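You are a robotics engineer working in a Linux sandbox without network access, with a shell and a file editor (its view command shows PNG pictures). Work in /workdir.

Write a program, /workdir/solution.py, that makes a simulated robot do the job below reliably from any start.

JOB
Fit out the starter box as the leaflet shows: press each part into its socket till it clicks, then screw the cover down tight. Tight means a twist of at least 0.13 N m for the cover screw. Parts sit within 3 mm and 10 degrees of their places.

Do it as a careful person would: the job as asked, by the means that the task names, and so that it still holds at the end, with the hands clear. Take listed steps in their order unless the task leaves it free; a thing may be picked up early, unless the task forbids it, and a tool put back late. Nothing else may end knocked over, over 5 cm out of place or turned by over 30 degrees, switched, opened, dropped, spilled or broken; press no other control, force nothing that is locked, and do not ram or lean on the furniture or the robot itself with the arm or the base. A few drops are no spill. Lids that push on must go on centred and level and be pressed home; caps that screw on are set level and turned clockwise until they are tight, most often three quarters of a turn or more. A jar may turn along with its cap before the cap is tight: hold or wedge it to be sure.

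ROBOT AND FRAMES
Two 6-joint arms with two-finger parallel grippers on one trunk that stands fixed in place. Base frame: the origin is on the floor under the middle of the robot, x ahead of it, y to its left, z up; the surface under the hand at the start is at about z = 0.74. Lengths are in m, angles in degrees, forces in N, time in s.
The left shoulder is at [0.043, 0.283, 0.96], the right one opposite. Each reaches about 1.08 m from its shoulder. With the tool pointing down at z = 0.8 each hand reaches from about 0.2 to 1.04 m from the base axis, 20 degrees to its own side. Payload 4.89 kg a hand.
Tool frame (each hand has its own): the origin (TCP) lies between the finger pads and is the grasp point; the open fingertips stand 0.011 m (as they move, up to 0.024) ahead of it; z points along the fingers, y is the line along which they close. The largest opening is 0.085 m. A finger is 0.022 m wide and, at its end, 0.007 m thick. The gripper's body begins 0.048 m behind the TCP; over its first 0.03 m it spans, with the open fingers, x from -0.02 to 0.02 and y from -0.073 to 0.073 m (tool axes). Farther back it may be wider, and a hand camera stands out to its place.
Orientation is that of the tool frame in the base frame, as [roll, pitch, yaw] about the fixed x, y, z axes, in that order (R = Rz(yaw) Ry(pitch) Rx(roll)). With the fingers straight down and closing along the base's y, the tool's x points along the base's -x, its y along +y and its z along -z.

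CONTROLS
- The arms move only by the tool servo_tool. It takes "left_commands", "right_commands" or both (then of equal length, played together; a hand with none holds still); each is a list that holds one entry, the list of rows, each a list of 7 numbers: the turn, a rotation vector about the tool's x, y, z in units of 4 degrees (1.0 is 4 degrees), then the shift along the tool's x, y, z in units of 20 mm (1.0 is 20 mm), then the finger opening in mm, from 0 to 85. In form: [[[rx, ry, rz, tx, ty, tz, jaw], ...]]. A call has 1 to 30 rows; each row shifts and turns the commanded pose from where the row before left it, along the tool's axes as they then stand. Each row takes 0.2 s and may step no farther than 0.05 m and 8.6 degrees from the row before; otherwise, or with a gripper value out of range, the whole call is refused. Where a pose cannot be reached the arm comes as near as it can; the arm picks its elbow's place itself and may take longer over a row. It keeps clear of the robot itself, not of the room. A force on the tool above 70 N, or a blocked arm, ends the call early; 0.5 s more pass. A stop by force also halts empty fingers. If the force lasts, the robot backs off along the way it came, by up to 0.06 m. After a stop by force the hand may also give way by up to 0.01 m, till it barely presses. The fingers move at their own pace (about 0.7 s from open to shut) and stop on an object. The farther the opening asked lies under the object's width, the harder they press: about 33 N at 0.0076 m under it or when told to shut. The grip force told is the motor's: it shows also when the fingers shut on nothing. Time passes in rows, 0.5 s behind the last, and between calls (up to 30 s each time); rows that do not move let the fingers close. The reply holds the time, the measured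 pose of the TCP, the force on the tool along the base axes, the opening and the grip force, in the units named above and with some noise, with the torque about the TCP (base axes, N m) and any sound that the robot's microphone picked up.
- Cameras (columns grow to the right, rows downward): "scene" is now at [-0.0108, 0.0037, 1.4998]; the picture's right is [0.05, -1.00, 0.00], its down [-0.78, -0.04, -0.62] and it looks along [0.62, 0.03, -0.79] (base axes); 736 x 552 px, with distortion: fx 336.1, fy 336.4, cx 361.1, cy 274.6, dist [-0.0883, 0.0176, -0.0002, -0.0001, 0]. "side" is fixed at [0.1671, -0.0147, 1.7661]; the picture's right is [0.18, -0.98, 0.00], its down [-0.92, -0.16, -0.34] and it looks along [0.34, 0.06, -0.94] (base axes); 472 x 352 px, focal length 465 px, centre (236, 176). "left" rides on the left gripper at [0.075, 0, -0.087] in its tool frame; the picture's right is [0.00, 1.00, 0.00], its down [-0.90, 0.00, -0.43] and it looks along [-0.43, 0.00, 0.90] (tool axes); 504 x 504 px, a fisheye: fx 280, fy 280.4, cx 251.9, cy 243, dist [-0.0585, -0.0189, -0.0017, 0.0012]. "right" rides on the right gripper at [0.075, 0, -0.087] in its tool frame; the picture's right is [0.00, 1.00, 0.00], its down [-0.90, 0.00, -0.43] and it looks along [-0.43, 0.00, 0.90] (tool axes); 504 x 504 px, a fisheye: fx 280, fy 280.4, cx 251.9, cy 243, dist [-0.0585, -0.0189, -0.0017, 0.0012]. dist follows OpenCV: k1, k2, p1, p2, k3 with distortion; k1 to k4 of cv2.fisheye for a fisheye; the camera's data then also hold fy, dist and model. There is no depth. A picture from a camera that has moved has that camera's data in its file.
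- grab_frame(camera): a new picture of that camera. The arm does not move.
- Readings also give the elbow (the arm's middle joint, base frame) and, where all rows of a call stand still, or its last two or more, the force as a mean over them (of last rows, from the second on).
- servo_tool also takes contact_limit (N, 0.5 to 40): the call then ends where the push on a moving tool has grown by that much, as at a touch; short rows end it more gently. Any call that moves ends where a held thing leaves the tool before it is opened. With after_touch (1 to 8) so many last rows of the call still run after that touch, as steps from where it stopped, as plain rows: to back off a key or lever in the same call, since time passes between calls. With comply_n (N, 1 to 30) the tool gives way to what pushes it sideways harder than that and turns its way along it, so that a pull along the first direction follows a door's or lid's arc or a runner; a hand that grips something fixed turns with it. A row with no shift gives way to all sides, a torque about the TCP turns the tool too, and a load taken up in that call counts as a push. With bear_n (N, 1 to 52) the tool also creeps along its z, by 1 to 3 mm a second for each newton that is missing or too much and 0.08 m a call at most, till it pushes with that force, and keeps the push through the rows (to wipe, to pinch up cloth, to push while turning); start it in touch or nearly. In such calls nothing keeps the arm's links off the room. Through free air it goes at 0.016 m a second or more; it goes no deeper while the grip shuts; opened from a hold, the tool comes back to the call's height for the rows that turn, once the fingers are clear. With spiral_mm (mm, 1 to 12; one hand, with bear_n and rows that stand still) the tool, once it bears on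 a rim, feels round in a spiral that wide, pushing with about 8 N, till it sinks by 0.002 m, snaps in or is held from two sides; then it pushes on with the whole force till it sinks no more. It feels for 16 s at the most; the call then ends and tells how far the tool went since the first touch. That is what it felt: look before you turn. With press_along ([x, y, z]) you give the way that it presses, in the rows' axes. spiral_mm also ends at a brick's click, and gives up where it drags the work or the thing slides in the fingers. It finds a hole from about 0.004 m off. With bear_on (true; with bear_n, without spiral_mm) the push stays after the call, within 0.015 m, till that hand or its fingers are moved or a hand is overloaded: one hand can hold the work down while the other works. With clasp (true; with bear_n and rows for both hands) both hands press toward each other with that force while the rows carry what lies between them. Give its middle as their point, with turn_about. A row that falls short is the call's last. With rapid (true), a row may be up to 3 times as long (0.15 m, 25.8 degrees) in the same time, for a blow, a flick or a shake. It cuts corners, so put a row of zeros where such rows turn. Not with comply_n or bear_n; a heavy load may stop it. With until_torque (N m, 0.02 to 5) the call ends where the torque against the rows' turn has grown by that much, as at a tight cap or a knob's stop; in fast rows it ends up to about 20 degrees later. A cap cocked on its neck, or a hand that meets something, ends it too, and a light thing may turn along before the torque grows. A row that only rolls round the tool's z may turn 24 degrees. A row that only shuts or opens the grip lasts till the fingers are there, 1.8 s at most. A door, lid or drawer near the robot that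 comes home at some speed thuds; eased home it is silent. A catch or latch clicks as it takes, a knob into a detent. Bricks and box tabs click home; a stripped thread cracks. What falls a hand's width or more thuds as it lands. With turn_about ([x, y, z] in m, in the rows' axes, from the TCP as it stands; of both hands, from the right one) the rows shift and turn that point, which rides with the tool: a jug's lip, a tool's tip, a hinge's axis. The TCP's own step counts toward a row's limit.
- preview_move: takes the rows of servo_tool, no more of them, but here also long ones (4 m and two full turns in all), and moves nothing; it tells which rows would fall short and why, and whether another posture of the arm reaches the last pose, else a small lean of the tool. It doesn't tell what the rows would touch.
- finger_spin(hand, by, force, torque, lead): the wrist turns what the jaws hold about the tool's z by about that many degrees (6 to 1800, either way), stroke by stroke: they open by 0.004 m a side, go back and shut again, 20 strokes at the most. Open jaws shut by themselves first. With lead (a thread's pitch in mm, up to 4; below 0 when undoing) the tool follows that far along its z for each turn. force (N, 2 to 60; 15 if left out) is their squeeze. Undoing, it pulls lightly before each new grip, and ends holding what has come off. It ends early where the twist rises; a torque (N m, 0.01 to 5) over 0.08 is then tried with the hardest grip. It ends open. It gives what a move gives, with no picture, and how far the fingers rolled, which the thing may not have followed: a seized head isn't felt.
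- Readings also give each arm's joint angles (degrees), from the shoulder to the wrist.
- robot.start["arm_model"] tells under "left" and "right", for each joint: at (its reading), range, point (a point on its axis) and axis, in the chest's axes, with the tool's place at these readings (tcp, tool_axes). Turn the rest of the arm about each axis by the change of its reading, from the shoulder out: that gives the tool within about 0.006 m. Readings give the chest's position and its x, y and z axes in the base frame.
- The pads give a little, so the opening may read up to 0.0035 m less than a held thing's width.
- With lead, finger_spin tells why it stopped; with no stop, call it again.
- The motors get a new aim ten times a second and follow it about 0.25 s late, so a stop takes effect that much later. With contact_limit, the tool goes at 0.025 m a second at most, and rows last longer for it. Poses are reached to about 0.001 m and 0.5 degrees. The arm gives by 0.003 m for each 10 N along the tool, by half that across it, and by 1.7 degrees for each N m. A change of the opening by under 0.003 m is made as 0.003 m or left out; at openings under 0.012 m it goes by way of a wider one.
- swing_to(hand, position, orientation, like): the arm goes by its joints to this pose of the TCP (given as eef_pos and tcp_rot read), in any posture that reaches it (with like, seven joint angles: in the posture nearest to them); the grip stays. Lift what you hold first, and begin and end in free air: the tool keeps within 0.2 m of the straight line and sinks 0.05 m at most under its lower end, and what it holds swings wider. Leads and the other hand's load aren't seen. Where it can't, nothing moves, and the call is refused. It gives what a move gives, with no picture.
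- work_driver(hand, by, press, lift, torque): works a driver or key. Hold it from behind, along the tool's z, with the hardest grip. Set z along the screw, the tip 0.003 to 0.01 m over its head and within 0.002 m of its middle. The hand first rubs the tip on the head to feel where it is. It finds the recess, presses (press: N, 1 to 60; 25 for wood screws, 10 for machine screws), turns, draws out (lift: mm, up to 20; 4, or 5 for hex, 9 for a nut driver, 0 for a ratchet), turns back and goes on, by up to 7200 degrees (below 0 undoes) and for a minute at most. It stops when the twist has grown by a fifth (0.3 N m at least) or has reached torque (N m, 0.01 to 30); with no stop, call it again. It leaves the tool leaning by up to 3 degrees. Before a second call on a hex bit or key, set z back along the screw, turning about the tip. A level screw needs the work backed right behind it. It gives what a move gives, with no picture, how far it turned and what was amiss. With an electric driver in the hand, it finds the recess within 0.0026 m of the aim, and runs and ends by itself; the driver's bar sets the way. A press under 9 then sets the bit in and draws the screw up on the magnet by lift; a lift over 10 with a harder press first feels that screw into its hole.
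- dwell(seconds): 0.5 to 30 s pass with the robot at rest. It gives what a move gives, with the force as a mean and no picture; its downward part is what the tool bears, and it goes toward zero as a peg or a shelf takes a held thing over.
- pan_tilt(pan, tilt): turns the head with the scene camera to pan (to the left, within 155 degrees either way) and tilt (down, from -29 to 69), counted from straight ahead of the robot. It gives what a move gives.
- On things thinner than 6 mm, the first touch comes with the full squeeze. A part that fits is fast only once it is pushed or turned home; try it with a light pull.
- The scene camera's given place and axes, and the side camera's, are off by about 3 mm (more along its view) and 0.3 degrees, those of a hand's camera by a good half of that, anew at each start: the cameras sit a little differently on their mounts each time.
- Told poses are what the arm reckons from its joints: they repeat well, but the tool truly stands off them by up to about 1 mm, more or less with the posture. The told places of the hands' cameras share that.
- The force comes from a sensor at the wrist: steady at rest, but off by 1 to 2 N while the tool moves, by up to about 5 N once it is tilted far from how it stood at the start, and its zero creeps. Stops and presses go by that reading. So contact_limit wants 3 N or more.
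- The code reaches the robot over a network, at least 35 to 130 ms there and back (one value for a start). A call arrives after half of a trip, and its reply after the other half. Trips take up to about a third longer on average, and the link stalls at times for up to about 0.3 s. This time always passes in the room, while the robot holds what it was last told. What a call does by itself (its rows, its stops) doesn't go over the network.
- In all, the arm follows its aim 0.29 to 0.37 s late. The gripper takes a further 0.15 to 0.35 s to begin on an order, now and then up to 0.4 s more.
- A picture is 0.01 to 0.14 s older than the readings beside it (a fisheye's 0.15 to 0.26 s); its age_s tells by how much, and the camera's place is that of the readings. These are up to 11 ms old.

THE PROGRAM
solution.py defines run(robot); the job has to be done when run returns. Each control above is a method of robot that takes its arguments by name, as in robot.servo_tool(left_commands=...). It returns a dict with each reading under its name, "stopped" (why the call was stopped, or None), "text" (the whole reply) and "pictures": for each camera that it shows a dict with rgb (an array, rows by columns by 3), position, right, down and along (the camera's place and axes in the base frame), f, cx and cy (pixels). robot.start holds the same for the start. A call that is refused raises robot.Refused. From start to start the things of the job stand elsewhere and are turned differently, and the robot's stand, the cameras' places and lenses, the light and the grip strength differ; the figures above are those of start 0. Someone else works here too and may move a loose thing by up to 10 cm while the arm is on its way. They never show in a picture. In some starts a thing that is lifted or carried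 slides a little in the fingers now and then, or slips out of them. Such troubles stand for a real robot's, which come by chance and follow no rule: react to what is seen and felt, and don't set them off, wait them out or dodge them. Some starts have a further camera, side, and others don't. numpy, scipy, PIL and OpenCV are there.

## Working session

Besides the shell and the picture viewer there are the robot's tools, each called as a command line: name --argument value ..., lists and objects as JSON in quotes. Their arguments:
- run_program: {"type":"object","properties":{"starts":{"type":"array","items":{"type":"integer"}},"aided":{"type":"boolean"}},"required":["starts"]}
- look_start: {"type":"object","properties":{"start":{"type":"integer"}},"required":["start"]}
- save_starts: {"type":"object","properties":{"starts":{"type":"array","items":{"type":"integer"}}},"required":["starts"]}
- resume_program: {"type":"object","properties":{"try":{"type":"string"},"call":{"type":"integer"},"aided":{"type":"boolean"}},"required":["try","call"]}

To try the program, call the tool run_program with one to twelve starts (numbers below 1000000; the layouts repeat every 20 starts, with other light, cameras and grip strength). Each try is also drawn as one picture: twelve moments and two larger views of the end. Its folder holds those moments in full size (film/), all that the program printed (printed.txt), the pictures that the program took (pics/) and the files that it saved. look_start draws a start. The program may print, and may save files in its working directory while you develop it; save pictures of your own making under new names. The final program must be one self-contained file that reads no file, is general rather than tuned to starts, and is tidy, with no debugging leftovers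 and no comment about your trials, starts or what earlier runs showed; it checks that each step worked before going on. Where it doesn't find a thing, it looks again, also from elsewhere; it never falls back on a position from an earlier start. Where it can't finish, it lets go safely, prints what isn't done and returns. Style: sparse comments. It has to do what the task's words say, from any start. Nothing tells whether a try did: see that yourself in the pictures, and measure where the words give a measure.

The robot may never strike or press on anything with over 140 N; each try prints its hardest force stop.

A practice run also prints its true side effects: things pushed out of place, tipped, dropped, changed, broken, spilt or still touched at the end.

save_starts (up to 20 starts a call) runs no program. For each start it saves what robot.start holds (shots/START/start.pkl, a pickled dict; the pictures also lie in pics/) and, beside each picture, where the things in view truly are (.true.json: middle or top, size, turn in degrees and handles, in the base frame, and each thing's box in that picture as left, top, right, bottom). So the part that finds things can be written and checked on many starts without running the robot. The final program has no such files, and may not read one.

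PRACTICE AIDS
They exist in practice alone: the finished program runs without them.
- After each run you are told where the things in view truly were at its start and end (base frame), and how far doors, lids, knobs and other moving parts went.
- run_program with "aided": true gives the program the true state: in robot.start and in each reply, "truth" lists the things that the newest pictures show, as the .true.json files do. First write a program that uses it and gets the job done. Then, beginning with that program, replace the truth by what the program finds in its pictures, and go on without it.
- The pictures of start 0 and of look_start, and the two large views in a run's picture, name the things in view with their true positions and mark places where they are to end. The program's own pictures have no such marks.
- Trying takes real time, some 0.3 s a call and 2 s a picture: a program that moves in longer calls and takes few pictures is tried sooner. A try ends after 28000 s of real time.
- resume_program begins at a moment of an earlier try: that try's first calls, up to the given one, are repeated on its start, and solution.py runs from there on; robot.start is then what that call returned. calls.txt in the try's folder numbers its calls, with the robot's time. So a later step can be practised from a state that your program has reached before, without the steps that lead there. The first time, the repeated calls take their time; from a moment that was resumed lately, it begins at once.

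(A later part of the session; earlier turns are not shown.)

```bash
cd /workdir && cat src/d_find.py && cat tmp/t53.py tmp/cov.py build.sh
```

```text
# ---------------------------------------------------------------- finding things

FOUND = 0.26
FLAT = np.array([1, 1, 0, 0, 0, 1])
ANY_TURN = Rotation.random(500, random_state=1).as_matrix()
RESTING = (turn(np.arange(0, 180, 15)[:, None, None] * Z) @ turn([0 * X, 90 * X, 90 * Y])).reshape(-1, 3, 3)


def match(thing, shots, others):
    """How much of what shows of the thing has its colour; None if too little shows."""
    shown, right = np.array([filling(thing, s, others) for s in shots]).T
    return shown @ right / shown.sum() if shown.sum() > 0.5 else None


def levelling(part, R):
    """The least turn (a vector, degrees) that lets the part rest on a flat top."""
    ups = [R[:, 2], unit(Z - R[2, 2] * R[:, 2])] if part.round else list(R.T)
    up = max(ups, key=lambda u: abs(u[2]))
    return unit(np.cross(up * np.sign(up[2]), Z)) * np.degrees(np.arccos(min(1, abs(up[2]))))


def plausible(part, T, others):
    """Up to 1 for a pose in which the part rests on something, sinks into nothing and isn't its twin."""
    if gap([t for t in others if t.name == part.name], T[None, :3, 3])[0] < 0:
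        return 0
    clearance, propped = gap(others, place(T, part.body.shell())).min(), part.body.low[2] - part.low[2]
    level = np.linalg.norm(levelling(part, T[:3, :3])) < 5
    return np.exp(-max(0, clearance - propped - 2, -clearance - 2) / 8) * (1 if level else 0.9)


def fit(part, shots, others, near, *guesses):
    """Fit the part's whole pose near a point, trying the guessed poses too. Returns how well it fits, from 0 to 1."""
    body = part.body
    shots = sorted((s for s in shots if s.sees(near[None], others, -3)[0]), key=lambda s: np.linalg.norm(s.eye - near))[:6]
    if len(shots) < 2:
        return 0
    level = climb(body, shots, others, pose(near, RESTING), np.array([6, 6, 6, 0, 0, 0]), 3, 5)
    level = [climb(body, shots, others, pose(level[0, :3, 3], RESTING[k::3]), np.array([3, 3, 3, 0, 0, 10]), 2, 9)[0] for k in range(3)]
    free = climb(body, shots, others, pose(level[0][:3, 3] + RNG.normal(0, 3, (len(ANY_TURN), 3)), ANY_TURN), np.array([4, 4, 4, 14, 14, 14]), 10, 14)
    results = []
    for T in (*guesses, *level, *free):
        corners = place(T, body.solids[0].corners)
        if len(results) < 8 and all(gap([Thing('', body.solids, U)], corners).max() > 1.5 for _, U in results):
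            body.T = T
            share = refine(body, shots, others, [3, 3, 3, 6, 6, 6])
            results.append((share * np.sqrt(match(body, shots, others) or 0) * plausible(part, body.T, others), body.T))
    filled = coverage(body, shots, np.array([T for _, T in results]), 1)
    quality, part.T = results[np.argmax([q for q, _ in results] + 1.0 * filled)]
    return quality


def spots(part, shots, others, area):
    """Places in the area (x, y, z axes of a grid) where all shots show the part's colour, likeliest first."""
    points = grid(*area).astype(np.float32)
    votes = seen = 0
    for shot in shots:
        uv = shot.project(points)
        votes, seen = votes + lookup(shot.paint(part.solids[0].colour, 2.5), uv), seen + lookup(shot.clear, uv)
    score, room = (votes / np.maximum(seen, 2)) ** 2, part.half.min() - 3
    score[score > 0.05] *= gap(others, points[score > 0.05], room + 1) > room
    score = score.reshape([len(a) for a in area])
    score = (score - 0.7 * gaussian_filter(score.max(2), 5)[..., None]).ravel()
    keep = np.flatnonzero(score > 0.08)
    found = []
    while len(keep) and len(found) < 16:
        found.append(points[keep[score[keep].argmax()]].astype(float))
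        keep = keep[np.linalg.norm(points[keep] - found[-1], axis=1) > 30]
    return found


def search(part, shots, others, area):
    best = 0, None
    for near in spots(part, shots, others, area):
        quality = fit(part, shots, others, near)
        if quality > best[0] and all(np.linalg.norm(part.T[:3, 3] - decoy) > 15 for decoy in part.decoys):
            best = quality, part.T
        if best[0] > 0.5:
            break
    part.T = best[1]
    return best[0]


def scan(thing, shots, reach, step, spread=FLAT, rises=(0,)):
    """Find a big thing that stands within reach (x, y, yaw) of its present pose. Returns the share of edges that match."""
    xs, ys, yaws = (np.linspace(-r, r, 1 + int(2 * r / s)) for r, s in zip(reach, (step, step, 6)))
    poses = nudged(thing.T, grid(xs, ys, rises, [0], [0], yaws))
    poses = climb(thing, shots, [], poses, spread * [step, step, step / 2, 3, 3, 4], 24, 12, 5)
    results = []
    for thing.T in climb(thing, shots, [], poses, spread * [4, 4, 2, 1, 1, 1], 8, 8):
        results.append((refine(thing, shots, [], spread * [3, 3, 2, 1, 1, 1], (6, 4, 3, 2)), thing.T))
    share, thing.T = max(results, key=lambda r: r[0])
    return share


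def fit_cover(cover, shots, others):
    """Fit the cover by its handle, near its present pose. Returns how well handle and hood fit, from 0 to 1."""
    handle, results = cover.body, []
    for handle.T in cover.T @ pose(grid([-5, 0, 5], [-4, 0, 4], [-4, 0, 5, 10])):
        share = refine(handle, shots, others, [3, 3, 3, 1, 1, 2], (5, 4, 3, 2, 2))
        results.append((share * (match(handle, shots, others) or 0), handle.T))
    quality, cover.T = max(results, key=lambda r: r[0])
    return np.sqrt(quality * refine(cover, shots, others, [0.1, 0.1, 0.1, 2, 2, 0.5], (4, 3, 2)))


def search_cover(cover, shots, others, start):
    """Look for the cover round a pose on the board: first standing level on table, board or base, then askew."""
    for spread in (FLAT, np.ones(6)):
        cover.T = start
        scan(cover, shots, (104, 104, 90), 8, spread, (TABLE, 0, 14, 28))
        quality = fit_cover(cover, shots, others)
        if quality > FOUND:
            break
    return quality


def evidence(part, T, shots, others):
    """How much the shots speak for the part's top mark and trim being where pose T has them; 0 if out of sight."""
    total = -2.0 if part.trim and gap(others, place(T, part.trim.corners)).min() < -4 else 0.0
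    for shot in shots:
        if part.trim:
            part.trim.T = part.body.T = T
            shown, right = filling(part.trim, shot, others + [part.body])
            total += shown * (2 * right + 3 * outlining(part.trim, [shot], T[None], 0.7)[0] - 1.55)
        if part.mark:
            mark, beside, least = part.mark
            facing = unit(shot.eye - T[:3, 3]) @ T[:3, 2]
            if facing > 0.3 and shot.sees(place(T, mark), others, -1).mean() > 0.9:
                here = shot.colours(shot.project(place(T, mark))).mean(0)
                if beside is None:
                    contrast = np.log(here / PAINTS['black'][0] / (0.45 + 0.55 * max(T[2, 2], 0))).mean() * 1.7
                else:
                    there = np.median(shot.colours(shot.project(place(T, beside))), 0)
                    contrast = np.linalg.norm(np.log((here + 20) / (there + 20)))
                total += 2 * facing ** 2 * min(contrast / least - 1, 1.5)
    return total


def orient(part, shots, others):
    """Of the poses that the body leaves open, take the one that the marks show."""
    if part.mark or part.trim:
        turns = spin(np.arange(0, 360, 5)[:, None] * Z) if part.round and len(part.twins) == 1 else HALF_TURN
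        ends = spin(np.arange(0, 360, 90)[:, None] * Y) if part.half[0] == part.half[2] else FLIPS
        poses = (part.T @ ends[:, None] @ turns).reshape(-1, 4, 4)
        part.T = max(poses, key=lambda T: evidence(part, T, shots, others))


def settle(part, shots, others):
    """Make the pose exact, and level if the shots allow it. Returns the share of edges that match."""
    share = refine(part, shots, others, [2, 2, 2, 4, 4, 4])
    free, levels = part.T, levelling(part, part.T[:3, :3])
    if np.linalg.norm(levels) < 8:
        part.T = nudged(free, np.r_[0, 0, 0, levels])
        level_share = refine(part, shots, others, [2, 2, 2, 0, 0, 4])
        if level_share > 0.92 * share or np.linalg.norm(levels) < max(2.5, 60 / part.body.size):
            return level_share
        part.T = free
    return share


def heaps(shots, known, area, top):
    """Whatever else hides the table, such as a towel, as upright prisms over the area (x, y, z axes of a grid)."""
    points, bare, seen = grid(*area), 0, 0
    for shot in shots:
        uv, sees = shot.project(points), shot.sees(points, known)
        bare, seen = bare + sees * lookup(shot.paint('table', 1) + shot.paint('wood', 1), uv), seen + sees
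    covered = np.uint8((seen >= 2) & (bare < 0.25 * seen) & (gap(known, points, 6) > 5)).reshape(len(area[0]), -1)
    covered = cv2.morphologyEx(cv2.morphologyEx(covered, cv2.MORPH_CLOSE, np.ones((3, 3))), cv2.MORPH_OPEN, np.ones((5, 5)))
    found = []
    for contour in cv2.findContours(covered, cv2.RETR_EXTERNAL, cv2.CHAIN_APPROX_SIMPLE)[0]:
        if cv2.contourArea(contour) > 120:
            j, i = cv2.approxPolyDP(cv2.convexHull(contour, clockwise=True), 0.7, True)[:, 0].T
            outline = np.c_[area[0][i], area[1][j]]
            rings = [np.c_[outline - outline.mean(0), [z] * len(i)] for z in (0, top)]
            found.append(Thing('cloth', [Solid(rings, None)], pose((*outline.mean(0), area[2][0] - 8))))
    return found
exec(open('/workdir/tmp/cov.py').read())
def fit_cover(cover, shots, others, guesses):
    handle, results = cover.body, []
    for handle.T in guesses:
        share = refine(handle, shots, [], [4, 4, 4, 3, 5, 3], (7, 5, 3, 2, 2))
        results.append((share * (match(handle, shots, []) or 0), handle.T))
    quality, best = max(results, key=lambda r: r[0])
    results = []
    for cover.T in best @ spin(np.arange(-30, 31, 5)[:, None] * X):
        results.append((refine(cover, shots, others, [0.3, 0.3, 0.3, 2, 2, 0.5], (4, 3, 2)), cover.T))
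    share, cover.T = max(results, key=lambda r: r[0])
    global DBG; DBG='%.2f %.2f'%(quality,share)
    return np.sqrt(quality * share)
sel=[o for o in C if o['wide']]
for o in sel[-20:-8]+sel[-3:]:
    j,shots=setup(o); x,y,_=j.local(pose(np.mean([s.eye for s in shots],0))); x+=17
    h=np.array(o['truth']['centre'])*1000+31*Z
    if np.linalg.norm((j.local(pose(h))-(x,y,0))[:2])>200: continue
    t=time.time(); cv=j.cover; handle=Thing("",[box(69,17,-9.5,9.5,"zinc")]); others=j.things(cv)
    start=j.board.T@pose((x,y,72))
    tile=grid(np.arange(-15,17,10),np.arange(-15,17,10),[-5,5],[0],[0],np.arange(0,180,15))
    P=np.array([climb(handle,shots,[],nudged(start,tile+(a,b,c,0,0,0)),np.array([4,4,4,3,6,6]),2,8,3)[0] for a,b,c in grid(np.arange(-120,121,40),np.arange(-120,121,40),np.arange(-10,70,20))])
    t1=time.time()-t
    m=coverage(handle,shots,P,1)+2*outlining(handle,shots,P,1); P=P[np.argsort(-m)]; m=np.sort(m)[::-1]
    d=np.linalg.norm(P[:,:3,3]-h,axis=1)
    print(o['run'],o['n'],'%.0f %.0f'%(x,y),'%.0fs'%t1, np.flatnonzero(d<14), d[d<14].round())
    t=time.time(); q=fit_cover(cv,shots,others,P[:60]); print('    %.2f'%q,DBG,cerr(j,o),'%.1fs'%(time.time()-t))
exec(open('/workdir/tmp/rep.py').read())
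C=pickle.load(open('/workdir/tmp/covers.pkl','rb'))
def setup(o):
    r=Rep.__new__(Rep); r.pics,r.start=o['pics'],o['start']; j=r.job(o['before'])
    return j,[r.shot(i) for i in range(len(r.pics))]
def cerr(j,o,T=None):
    T=j.cover.T if T is None else T
    if T is None: return 'none'
    c=place(T,[(j.cover.low+j.cover.high)/2])[0]
    return '%s tilt %.0f/%s'%((c-np.array(o['truth']['centre'])*1000).round(1),np.degrees(np.arccos(min(1,T[2,2]))),o['truth'].get('tilt'))
cd /workdir; cat src/*.py > solution.py; [ "$1" = final ] || cat dev/wrap.py $1 >> solution.py; python -c "import ast;ast.parse(open('solution.py').read())"; wc -l solution.py
```

```bash
cd /workdir && cat src/e_hand.py src/f_plan.py
```

```text
# ---------------------------------------------------------------- hands

DOWN = np.diag([-1.0, 1, -1])
LENS = np.array([75, 0, -87])
WIDE = 85


class Setback(Exception):
    """A step did not go as it was meant to."""


def tool(heading, tilt=0):
    """Fingers down with the camera looking towards the heading, then tilted about the closing line."""
    return turn(heading * Z) @ DOWN @ turn(tilt * Y)


def tip(width):
    """How far the fingertips stand ahead of the TCP."""
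    return np.sqrt(55 ** 2 - (width / 2 - 6.6) ** 2) - 30.7


@cache
def gripper(width, spare=0):
    """The hand's solids, the fingers' first, when it is open by spare on each side of that width."""
    end, inner = tip(width), width / 2 + spare

    def finger(*levels):
        return Solid([[(x, inner, end - back), (x, inner + thick, end - back), (-x, inner + thick, end - back), (-x, inner, end - back)]
                      for back, x, thick in levels], None)

    pieces = [finger((6, 11, 7), (0, 11, 7)), finger((20, 11, 15), (6, 11, 13.5)), finger((48, 14, 31), (20, 11, 15))]
    return [piece.at(T) for piece in pieces for T in HALF_TURN] + [
        box(40, 2 * inner + 26, -48, end - 38), slab([(-95, 40, 128 + inner / 2), (-48, 40, 128 + inner / 2), (end - 48, 28, 2 * inner + 62)]),
        rod(40, -240, -95, n=12), box(36, 36, -120, -85, at=(83, 0)), box(30, 44, -124, -87, at=(-42, 0))]


@cache
def feelers(width, spare, rough):
    """Points on the hand, and the margin that each should keep."""
    rows = []
    for k, solid in enumerate(gripper(width, spare)):
        step, margin = (3.5, 0) if k < 4 else (6, 1) if k < 7 else (12, 5) if k != 8 else (20, 8)
        points = solid.corners if rough else np.vstack([solid.corners, solid.skin(step)[0], solid.wire(step * 0.8)[:, 0]])
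        rows.append(np.c_[points, [margin] * len(points)])
    rows = np.vstack(rows)
    return rows[:, :3], rows[:, 3]


class Hand:
    def __init__(self, robot, side):
        self.robot, self.side, self.sign = robot, side, 1 if side == 'right' else -1
        self.root = 1000 * (np.array(robot.start['arm_model'][side]['point'][0]) + robot.start['chest position'])
        self.home = pose((360, -440 * self.sign, self.root[2] + 90), DOWN)
        self.camera, self.jaw, self.held, self.hold, self.clicked = Camera(), WIDE, None, None, False
        self.read(robot.start)

    def read(self, reply):
        R = Rotation.from_euler('xyz', reply[self.side + '_tcp_rot'], degrees=True).as_matrix()
        self.T = pose(1000 * np.array(reply[self.side + '_eef_pos']), R)
        self.width, self.stopped = 1000 * reply[self.side + '_gripper_width'], reply.get('stopped')
        heard = str(reply.get('heard') or '')
        if 'snap' in heard or 'pop' in heard:
            self.clicked = heard.rfind('snap') > heard.rfind('pop')
        if self.held:
            self.held.T = self.T @ inv(self.hold)

    def parked(self):
        return np.linalg.norm((self.T - self.home)[:3, 3]) < 20

    def wrist(self, p, z):
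        """The wrist's middle, the normal of the arm's plane and the direction of the wrist's link."""
        middle = p - 242 * z
        x, y = np.moveaxis(middle - self.root, -1, 0)[:2]
        heading = np.arctan2(y, x) - self.sign * np.arcsin(127 / np.maximum(np.hypot(x, y), 127))
        across = np.stack([-np.sin(heading), np.cos(heading), 0 * heading], -1)
        return middle, across, unit(np.cross(z, across))

    def twist(self, T):
        link = self.wrist(T[..., :3, 3], T[..., :3, 2])[2]
        return np.arctan2((link * T[..., :3, 1]).sum(-1), -(link * T[..., :3, 0]).sum(-1))

    def ease(self, T):
        """Positive where the arm reaches the pose, up to 1 where it does so easily."""
        middle, across, link = self.wrist(T[..., :3, 3], T[..., :3, 2])
        stretch = np.linalg.norm(middle - 100 * link - 127 * self.sign * across - self.root, axis=-1)
        folded = -self.sign * (T[..., :3, 2] * across).sum(-1)
        return np.min([(790 - stretch) / 50, (stretch - 190) / 50, (168 - np.degrees(abs(self.twist(T)))) / 25,
                       (-T[..., 2, 2] - 0.45) * 20, (0.8 - folded) * 15], 0).clip(None, 1)

    def room(self, T, things, width, spare=0, rough=False, most=6):
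        """The least clearance of hand and wrist at these poses."""
        points, margin = feelers(width, spare, rough)
        middle, across, link = self.wrist(T[..., :3, 3], T[..., :3, 2])
        joints = np.stack([middle, middle - 100 * link, middle - 100 * link - 127 * self.sign * across], -2)
        return np.minimum((gap(things, place(T, points), most + 8) - margin).min(-1), gap(things, joints, most + 70).min(-1) - 70).clip(None, most)

    def path(self, a, b, step=45, degrees=8):
        """Poses from a to b that start and stop gently and never wind the wrist through its limit."""
        n, first, last = 1, self.twist(a), self.twist(b)
        while True:
            u = (1 - np.cos(np.linspace(0, np.pi, n + 1)))[:, None] / 2
            p, z = a[:3, 3] + u * (b - a)[:3, 3], unit(a[:3, 2] + u * (b - a)[:3, 2])
            link, twist = self.wrist(p, z)[2], first + u * (last - first)
            x = -link * np.cos(twist) - np.cross(z, link) * np.sin(twist)
            poses = pose(p, np.stack([x, np.cross(z, x), z], -1))
            excess = max(np.linalg.norm(np.diff(p, axis=0), axis=1).max() / step, angle(poses[1:], poses[:-1]).max() / degrees)
            if excess <= 1:
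                return list(poses[1:])
            n = max(n + 1, int(n * min(excess, 4)))

    def run(self, poses, **options):
        last = self.T
        for i in range(0, len(poses), 30):
            rows = []
            for T in poses[i:i + 30]:
                step, last = inv(last) @ T, T
                rows.append(np.r_[Rotation.from_matrix(step[:3, :3]).as_rotvec(degrees=True) / 4, step[:3, 3] / 20, self.jaw].tolist())
            self.read(self.robot.servo_tool(**{self.side + '_commands': [rows]}, **options))
            if self.held and (self.width < 0.65 * self.held.gripped or 'left the tool' in (self.stopped or '')):
                self.held.last, self.held.T, self.held = self.held.T, None, None
                raise Setback('it slipped out of the fingers')
            if self.stopped:
                if not options:
                    raise Setback(self.stopped)
                break

    def go(self, *stops, exact=False):
        poses, last = [], self.T
        for T in stops:
            poses += self.path(last, T, *((30, 6) if self.held else ()))
            last = T
        self.run(poses + [last] * 2)
        for _ in range(3):
            off = np.linalg.norm((self.T - last)[:3, 3]) + angle(self.T, last)
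            if off < (0.5 if exact else 4):
                return
            self.run(self.path(self.T, last) + [last] * 2)
        if off > 4:
            raise Setback('the arm fell short')

    def lower(self, T, limit=4):
        """Go gently to the pose or to a touch. Returns how far short of it the hand stopped."""
        start = self.T
        count = int(np.linalg.norm((T - start)[:3, 3]) / 2.5) + 1
        self.run([pose(start[:3, 3] + u * (T - start)[:3, 3], T[:3, :3]) for u in np.linspace(0, 1, count + 1)[1:]], contact_limit=limit)
        return (self.T - T)[2, 3]

    def bear(self, force, **options):
        """Push straight down with that force."""
        self.run([self.T] * 6, bear_n=force, press_along=(-self.T[2, :3]).tolist(), **options)

    def set_jaw(self, opening):
        if opening != self.jaw:
            self.jaw = opening
            self.run([self.T])

    def picture(self):
        return self.robot.grab_frame(camera=self.side)['pictures'][self.side]

    def check_hold(self, picture):
        """See whether the held part has slid or swung in the fingers, and allow for a small slide."""
        part, shot, results = self.held, Shot(picture, self.camera), []
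        expected, fingers = part.T, [Thing('fingers', gripper(part.gripped, 0.5)[:4], self.T)]
        pads = self.T @ pose((tip(part.gripped) - 6) * Z)
        for slide, swing in grid(np.arange(0, 28, 3), [0, -10, 10, -20, 20, -30, 30]):
            part.T = pads @ spin(swing * Y) @ inv(pads) @ raised(expected, -slide)
            share = refine(part, [shot], fingers, [0.8, 0.8, 1.5, 1, 3, 1], (5, 3, 2), axes=self.T[:3, :3])
            results.append((share * np.sqrt(filling(part, shot, fingers)[1]), part.T))
        quality, shifted = max(results, key=lambda r: r[0])
        part.T = shifted if quality > results[0][0] + 0.25 else expected
        self.hold = inv(part.T) @ self.T
        if angle(part.T, expected) > 7 or (expected - part.T)[2, 3] > 12:
            raise Setback('it has shifted in the fingers')


# ---------------------------------------------------------------- planning a grip

# hold: the tool's pose in the part's frame. goal: the part's pose when it is put down.
Move = namedtuple('Move', 'hold width goal merit')

# What a grip must have: a patch of that size, that far behind the fingertips, and room round the hand.
# weight is what the patch's size counts for against the room, step is how finely the grip's depth is chosen.
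Demand = namedtuple('Demand', 'patch behind room weight step')
FIRM, SHALLOW = Demand(6, 2.5, 0.8, 0.25, 1.5), Demand(2.5, 0.5, 0.3, 1.5, 0.75)


def pinches(part):
    """For each way to pinch the part from above: the tool's pose in its frame, the width and the smaller patch that is touched."""
    up, closings = part.T[2, :3], [Z, -Z, X, -X, Y, -Y]
    if part.round:
        closings[2:] = FULL_TURN[:, :3, :3] @ (unit(np.cross(Z, up)) if abs(up[2]) < 0.99 else Y)
    corners = np.vstack([s.corners for s in part.grips])
    skin, normals = map(np.vstack, zip(*(s.skin(1.5) for s in part.grips)))
    for y in closings:
        low, high = (corners @ y).min(), (corners @ y).max()
        if abs(y @ up) < 0.6 and high - low < 56:
            z, touched = X if y[2] else -Z, min(skin @ y > high - 0.45, skin @ y < low + 0.45, key=np.sum)
            for R in turn(np.arange(0, 360, 7.5)[:, None] * y) @ np.c_[np.cross(y, z), y, z]:
                if R[:, 2] @ up < -0.45:
                    yield pose((low + high) / 2 * y, R), round(high - low), skin[touched], np.linalg.norm(normals[touched], axis=1)


def lift_line(pick):
    """The way out of a grip: as nearly straight up as the closing line allows."""
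    return unit(Z - pick[2, 1] * pick[:3, 1])


def rough_moves(hand, part, others, goals, demand):
    """Moves that pass a rough check, each with its merit but for the room, and the most room that it may have."""
    tips = grid(np.arange(-15, 16, 3), [0], np.arange(-24, 24.1, demand.step))
    for pinch, width, patch, area in pinches(part):
        places, merits = goals(pinch[:3, :3])
        if not len(places):
            continue
        offset = (patch @ pinch[:3, :3])[None] - tips[:, None]
        size = np.sqrt(((abs(offset[..., 0]) < 10) & (offset[..., 2] < -demand.behind) & (offset[..., 2] > -36)) @ area)
        holds = pinch @ pose(tips - tip(width) * Z)
        picks = part.T @ holds
        ease = hand.ease(picks)
        keep = np.flatnonzero((size > demand.patch) & (ease > 0))
        keep = keep[hand.room(picks[keep], [part], width, 2.5, True) > 1]
        room = hand.room(picks[keep], others, width, 2.5, True)
        keep, room = keep[room > demand.room], room[room > demand.room]
        easy = np.minimum(ease[keep], hand.ease(places[:, None] @ holds[keep]))
        k, j = np.nonzero(easy > 0)
        i = keep[j]
        puts = places[k] @ holds[i]
        variety = RNG.normal(0, 0.1 + 0.4 * part.mishaps, len(places))
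        merit = (merits[k] + variety[k] + easy[k, j] + demand.weight * np.minimum(size[i], 18)
                 - 0.04 * abs(tips[i, 0]) - 1.5 * (picks[i, 2, 2] + puts[:, 2, 2]) - 3 * abs(picks[i, 2, 1]))
        room = np.minimum(room[j], hand.room(puts, others, width, 2, True, 4))
        for n in np.flatnonzero(room > demand.room):
            yield Move(holds[i[n]], width, places[k[n]], merit[n]), room[n]


def plan(hand, part, others, goals, demand):
    """The best move, or None. goals(R) gives places for the part, and their merits, if the tool's axes in its frame are R."""
    best = None
    for move, bound in sorted(rough_moves(hand, part, others, goals, demand), key=lambda o: -o[0].merit - o[1])[:3000]:
        least = max(demand.room, best.merit - move.merit + 0.05 if best else 0)
        if bound <= least:
            break
        room = pick_room(hand, part, others, part.T @ move.hold, move.width, 2.5)
        if room > least:
            room = min(room, hand.room(move.goal @ move.hold, others, move.width, 2, most=4))
        if room > least:
            best = move._replace(merit=move.merit + room)
    return best


def pick_room(hand, part, others, pick, width, spare):
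    poses = pose(np.array([[0], [8], [20]]) * lift_line(pick)) @ pick
    if hand.room(pick, [part], width, spare) < 1:
        return 0
    return hand.room(poses, others, width, spare).min()


def widest(room):
    """How far to open each finger, given the room that an opening leaves."""
    least = room(2.5)
    return max(spare for spare in (2.5, 4, 6, 8) if room(spare) >= min(least, 0.6 * spare) - 0.3)
```

```bash
cd /workdir && sed -n 1,290p src/g_job.py
```

```text
# ---------------------------------------------------------------- the job

SPARE_SPOTS = [(-175, y) for y in (-120, -30, -210, 60, -300, 150)]
SEARCH_SPOTS = [(25, -60), (25, -330), (-170, -60), (-170, -330), (25, 245), (-170, 245)]
SLIDE = 20
TWIST = 0.18


class Job:
    def __init__(self, robot):
        self.robot = robot
        self.hands = self.left, self.right = Hand(robot, 'left'), Hand(robot, 'right')
        self.board, self.base = Thing('board', board_solids()), Thing('base', base_solids())
        self.leaflet, self.trunk = Thing('leaflet', leaflet_solids()), Thing('trunk', [box(400, 500, 0, 1300)], np.eye(4))
        self.fuses, self.plugs, self.cover, self.screws = fuses(), plugs(), cover(), screws()
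        self.parts, self.cloth = [*self.fuses, *self.plugs, self.cover, *self.screws], []

    def things(self, *without):
        everything = (self.board, self.base, self.leaflet, self.trunk, *self.cloth, *self.parts)
        return [t for t in everything if t.T is not None and t not in without]

    def local(self, T):
        return (inv(self.board.T) @ T)[:3, 3]

    # moving about

    def travel(self, hand, T, exact=False):
        """Go to the pose by the lowest way that is clear, even if what is held slides down."""
        things, start, ways = self.things(hand.held, self.trunk), hand.T, []
        width = hand.held.gripped if hand.held else round(hand.jaw)
        for height in (None, *(max(start[2, 3], T[2, 3]) + np.arange(0, 200, 20))):
            a, b = (start, T) if height is None else (raised(U, height - U[2, 3]) for U in (start, T))
            poses = np.array([a, *hand.path(a, b, 25, 12)])
            room = hand.room(poses, things, width, most=12).min()
            if hand.held:
                load = place(poses @ inv(hand.hold), hand.held.shell())
                room = min(room, gap(things, load, 12).min(), gap(things, load - SLIDE * Z, 12).min())
            ways.append((room - 0.2 * len(ways), [T] if height is None else [a, b, T]))
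            if room >= 10:
                break
        hand.go(*max(ways, key=lambda way: way[0])[1], exact=exact)

    def turn_to(self, hand):
        """Park the other hand, so that this one has the bench to itself."""
        for other in self.hands:
            if other is not hand and not other.parked():
                self.travel(other, other.home)
        return hand

    def nearer(self, point):
        """The hand for work at that point: the right one where it reaches with ease."""
        far = np.linalg.norm((point - self.right.root)[:2]) > 800 or (point - self.board.T[:3, 3])[1] > 80
        return self.left if far and point[1] > 0 else self.right

    # looking

    def look(self, hand, choices):
        """A list with the shot from the first of these poses that can be taken up; empty if there is none."""
        for T in choices:
            if hand.ease(T) > 0 and hand.room(T, self.things(), WIDE, most=12) >= 10:
                hand.set_jaw(WIDE)
                self.travel(hand, T)
                return [Shot(hand.picture(), hand.camera, True)]
        return []

    def look_from(self, hand, stations):
        """Shots with the camera at these places over the board: x, y, z, heading, tilt."""
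        shots = []
        for *at, heading, tilt in stations:
            poses = [self.board.T @ pose(at - R @ LENS + (-back, 0, back / 2), R)
                     for back in (0, 40, 80) for R in [tool(heading, tilt)]]
            shots += self.look(hand, poses)
        return shots

    def overview(self, hand, x, y):
        return self.look_from(hand, [(x, y + 100, 250, -90, 0), (x + 65, y, 250, 0, 0), (x - 135, y, 250, 0, 0), (x, y - 100, 250, 90, 0)])

    def base_views(self, hand):
        return self.look_from(hand, [(0, -30, 190, 90, 0), (-110, 0, 170, 0, -20), (0, 0, 190, 0, 25), (0, 40, 190, -90, 0)])

    def close_ups(self, hand, part):
        """Shots from four sides, two of them facing the ends of a part that lies."""
        target, others = part.T[:3, 3], self.things(part)
        axis = part.T[:3, 2] if abs(part.T[2, 2]) < 0.8 else part.T[:3, 0] + part.T[:3, 1]
        points = place(part.T, part.solids[0].corners * 0.8)

        def choices(heading):
            for tilt, distance in ((-20, 165), (-20, 200), (-5, 170), (-5, 210), (10, 200), (10, 250)):
                for aside in (0, 25, -25):
                    R = tool(heading + aside, tilt)
                    eye = target - distance * R @ turn(-31 * Y) @ Z
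                    if hidden(others, points, eye).mean() < 0.6:
                        yield pose(eye - R @ LENS, R)

        headings = np.degrees(np.arctan2(axis[1], axis[0])) + np.arange(0, 360, 90)
        twists = np.array([hand.twist(pose(target, tool(h))) for h in headings])
        order = np.argsort(twists if hand.twist(hand.T) < 0 else -twists)
        return [shot for k in order for shot in self.look(hand, choices(headings[k]))]

    def area(self, x0, x1, y0, y1, heights, step=6):
        x, y, z = self.board.T[:3, 3]
        return x + np.arange(x0, x1, step), y + np.arange(y0, y1, step), z + np.array(heights)

    def find_board(self):
        for hand in self.hands:
            hand.go(hand.home)
        level = self.right.root[2] - 220
        for aim in (None, (0, 55), (20, 50), (-20, 50)):
            if aim:
                self.robot.pan_tilt(pan=aim[0], tilt=aim[1])
            shots = [Shot(self.robot.grab_frame(camera='scene')['pictures']['scene'], Camera())]
            balance(shots, grid(np.arange(260, 380, 10), np.arange(-200, 200, 20), [level]), [], 'table')
            self.board.T = pose((600, 50, level - TABLE))
            if scan(self.board, shots, (160, 260, 18), 20) > 0.3 and filling(self.board, shots[0], [])[1] > 0.4:
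                self.leaflet.T = self.board.T @ pose((290, 0, TABLE))
                scan(self.leaflet, shots, (45, 135, 12), 15)
                return
        raise Setback('the board was not found')

    def find_base(self, hand):
        """Find the base from several sides, which also shows how the hand's camera sits."""
        for _ in range(3):
            shots = self.base_views(hand)
            wood = place(self.board.T, np.vstack([grid(np.arange(85, 130, 8), np.arange(-150, 150, 10), [0]),
                                                  grid(np.arange(-30, 80, 8), [-160, -140, 140, 160], [0])]))
            balance(shots, wood, self.things(), 'wood')
            self.base.T, hand.camera.mount = self.board.T, np.eye(4)
            scan(self.base, shots, (35, 35, 6), 7, np.array([1, 1, 1, 0, 0, 1]))
            if calibrate(self.base, shots) > 0.45:
                self.board.T = self.base.T
                return shots
        raise Setback('the base was not found')

    def survey(self):
        self.find_board()
        self.find_base(self.left)
        self.cover.last = self.board.T @ pose(self.cover.stand - self.cover.low[2] * Z)
        self.identify(self.cover, self.overview(self.left, *self.cover.stand[:2]), wide=True)
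        near = self.find_base(self.turn_to(self.right))
        shots = self.overview(self.right, 25, -60) + self.overview(self.right, 25, -330)
        self.leaflet.T = raised(self.leaflet.T, self.board.T[2, 3] + TABLE - self.leaflet.T[2, 3])
        scan(self.leaflet, near + shots, (30, 30, 6), 10)
        for part, at in zip(self.fuses, CRADLES):
            part.T = self.board.T @ pose((*at, 11), turn(90 * Y))
        for part in self.screws:
            part.T = self.board.T @ pose(part.stand - part.low[2] * Z)
        for part in sorted(self.plugs, key=lambda p: p.solids[0].colour in ('white', 'black', 'grey')):
            part.last = self.board.T @ pose((25, -250, 0))
            if search(part, shots, self.things(part), self.area(-260, 260, -480, 300, range(-9, 30, 9))) < 0.3:
                part.T = None
        self.cloth = heaps(shots, self.things(), self.area(-300, 320, -680, -300, [TABLE + 8], 5), 45)

    def identify(self, part, shots, wide=False):
        """Work out the part's pose from shots of where it was last, or with wide of anywhere near. Returns whether it is there."""
        others = self.things(part)
        part.last = part.last if part.T is None else part.T
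        x, y, _ = self.local(part.last)
        if len(shots) < 2:
            good = False
        elif part is self.cover:
            start = self.board.T @ pose((x, y, -part.low[2]))
            good = (search_cover(part, shots, others, start) if wide else fit_cover(part, shots, others)) > FOUND
        else:
            if wide:
                good = search(part, shots, others, self.area(x - 190, x + 190, y - 190, y + 190, range(-9, 100, 9))) > 0.3
            else:
                good = fit(part, shots, others, part.last[:3, 3], part.last) > FOUND
            if good:
                orient(part, shots, others)
                if part in self.screws and part.T[2, 2] < -0.8 and self.over_hole(part):
                    part.T = part.T @ FLIPS[1]
                settle(part, shots, others)
        if not good:
            part.T = None
        return good

    def over_hole(self, screw):
        """Whether the screw's knob is over a holder or a post, where its shaft can't be seen."""
        holes = np.vstack([place(self.board.T, [(*at, 0) for at in HOLDERS]), place(self.base.T, [(*at, 0) for at in HOLES])])
        return np.linalg.norm((holes - screw.T[:3, 3])[:, :2], axis=1).min() < 5

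    def loose_near(self, part, reach):
        """The other loose parts within reach of this one, the nearest first."""
        def distance(other):
            return gap([other], part.T[None, :3, 3], reach)[0]

        loose = [p for p in self.things(part) if p in self.parts and not p.seated]
        return sorted((p for p in loose if distance(p) < reach), key=distance)

    def missing(self, part, shots):
        """Whether the shots show the part's place without it."""
        part.body.T = part.T
        seen = match(part.body, shots, self.things(part))
        return seen is not None and seen < 0.22

    def hunt(self, part, origin):
        """Look for a part that is not where it was: round there first, then all over the bench."""
        for x, y in [self.local(origin)[:2], *SEARCH_SPOTS]:
            part.last = pose(place(self.board.T, [(x, y, 0)])[0], origin[:3, :3])
            shots = self.overview(self.turn_to(self.nearer(part.last[:3, 3])), x, y)
            if len(shots) > 1 and self.identify(part, shots, wide=True):
                return
        part.last, part.decoys = origin, []
        raise Setback('it was not found')

    def locate(self, part):
        """Get the part's exact pose, and check that its neighbours are still in their places. Returns the hand for it."""
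        origin = part.last if part.T is None else part.T
        for _ in range(5):
            hunted = part.T is None
            if hunted:
                self.hunt(part, origin)
            hand = self.turn_to(self.nearer(part.T[:3, 3]))
            shots = self.close_ups(hand, part)
            if not self.identify(part, shots):
                part.decoys += [part.last[:3, 3]] * hunted
            elif np.linalg.norm((part.T - part.last)[:3, 3]) < 25:
                for other in self.loose_near(part, 130):
                    if other is not self.cover and self.missing(other, shots):
                        self.identify(other, shots, wide=True)
                return hand
        part.last = origin
        raise Setback('it could not be made out')

    def in_place(self, part, above):
        """Whether the part stands over its seat, no higher than that above it."""
        seats = self.base.T @ part.seat @ part.twins
        off = (part.T - seats[0])[:3, 3]
        return np.linalg.norm(off[:2]) < (6 if part in self.screws else 3.5) and -9 < off[2] < above and angle(seats, part.T).min() < 14

    # handling

    def seats(self, part, lean):
        poses = part.seat @ part.twins

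        def goals(R):
            upright = -poses[:, 2, :3] @ R[:, 2] > np.cos(np.radians(lean))
            return self.base.T @ poses[upright], np.zeros(upright.sum())

        return goals

    def rests(self, part):
        """Places to put the part down: upright on its stand or the free table if that can be done, else lying across the robot."""
        spots = place(self.board.T, [(x, y, TABLE) for x, y in SPARE_SPOTS])
        room = gap(self.things(part, self.board, self.trunk), spots + 10 * Z, 70)
        spot = spots[np.argmax(room - 0.01 * np.arange(len(spots)))]
        stand = place(self.board.T, [part.stand])[0] if part.stand else spot

        def goals(R):
            y, poses, merits = R[:, 1], [], []
            crosswise = abs(y[2]) < 0.5
            sides = [np.cross(y, Z), np.cross(Z, y)] if crosswise else [part.T[2, :3]] if part.round else [X, -X, Y, -Y]
            ways = [(Z, stand, 12)] if crosswise and part not in self.fuses else []
            closings = [Y, -Y]
            if part is not self.cover:
                ways = ways + [(-Z, spot, -12)] * len(ways) + [(unit(u - (u @ y) * y), spot, 0) for u in sides]
                closings += [X, -X]
            for up, at, merit in ways:
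                for closing in closings if R[:, 2] @ up < -0.45 else ():
                    turned = np.c_[np.cross(closing, Z), closing, Z] @ np.c_[np.cross(y, up), y, up].T
                    poses.append(pose(at - (part.corners @ up).min() * Z, turned))
                    merits.append(merit + 3 * abs(turned[1, 2]) + 0.3 * abs(closing[0]))
            return np.array(poses), np.array(merits)

        return goals

    def choose(self, hand, part, goals, demand=FIRM):
        """The best move; the fingers may brush a cloth if there is no other way."""
        move = plan(hand, part, self.things(part), goals, demand)
        if not move and gap(self.cloth, part.T[None, :3, 3], 60) < 60:
            move = plan(hand, part, self.things(part, *self.cloth), goals, demand)
        return move

    def check_unmoved(self, part, shot):
        body, others = part.body, self.things(part)
        body.T = part.T
        if filling(body, shot, others)[0] > 0.4:
            share = refine(body, [shot], others, FLAT * 3, (5, 4, 3, 2))
            least = 0.15 if filling(body, shot, others)[1] > 0.22 else 0.4
            if np.linalg.norm((body.T - part.T)[:3, 3]) > 4 or share < least:
                raise Setback('it has been moved')

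    def grip(self, hand, part, move):
        pick = part.T @ move.hold
        line = lift_line(pick)
        hovers = [pose(height * line) @ pick for height in (45, 60, 80, 110, 140)]
        shots = self.look(self.turn_to(hand), hovers)
        if shots:
```

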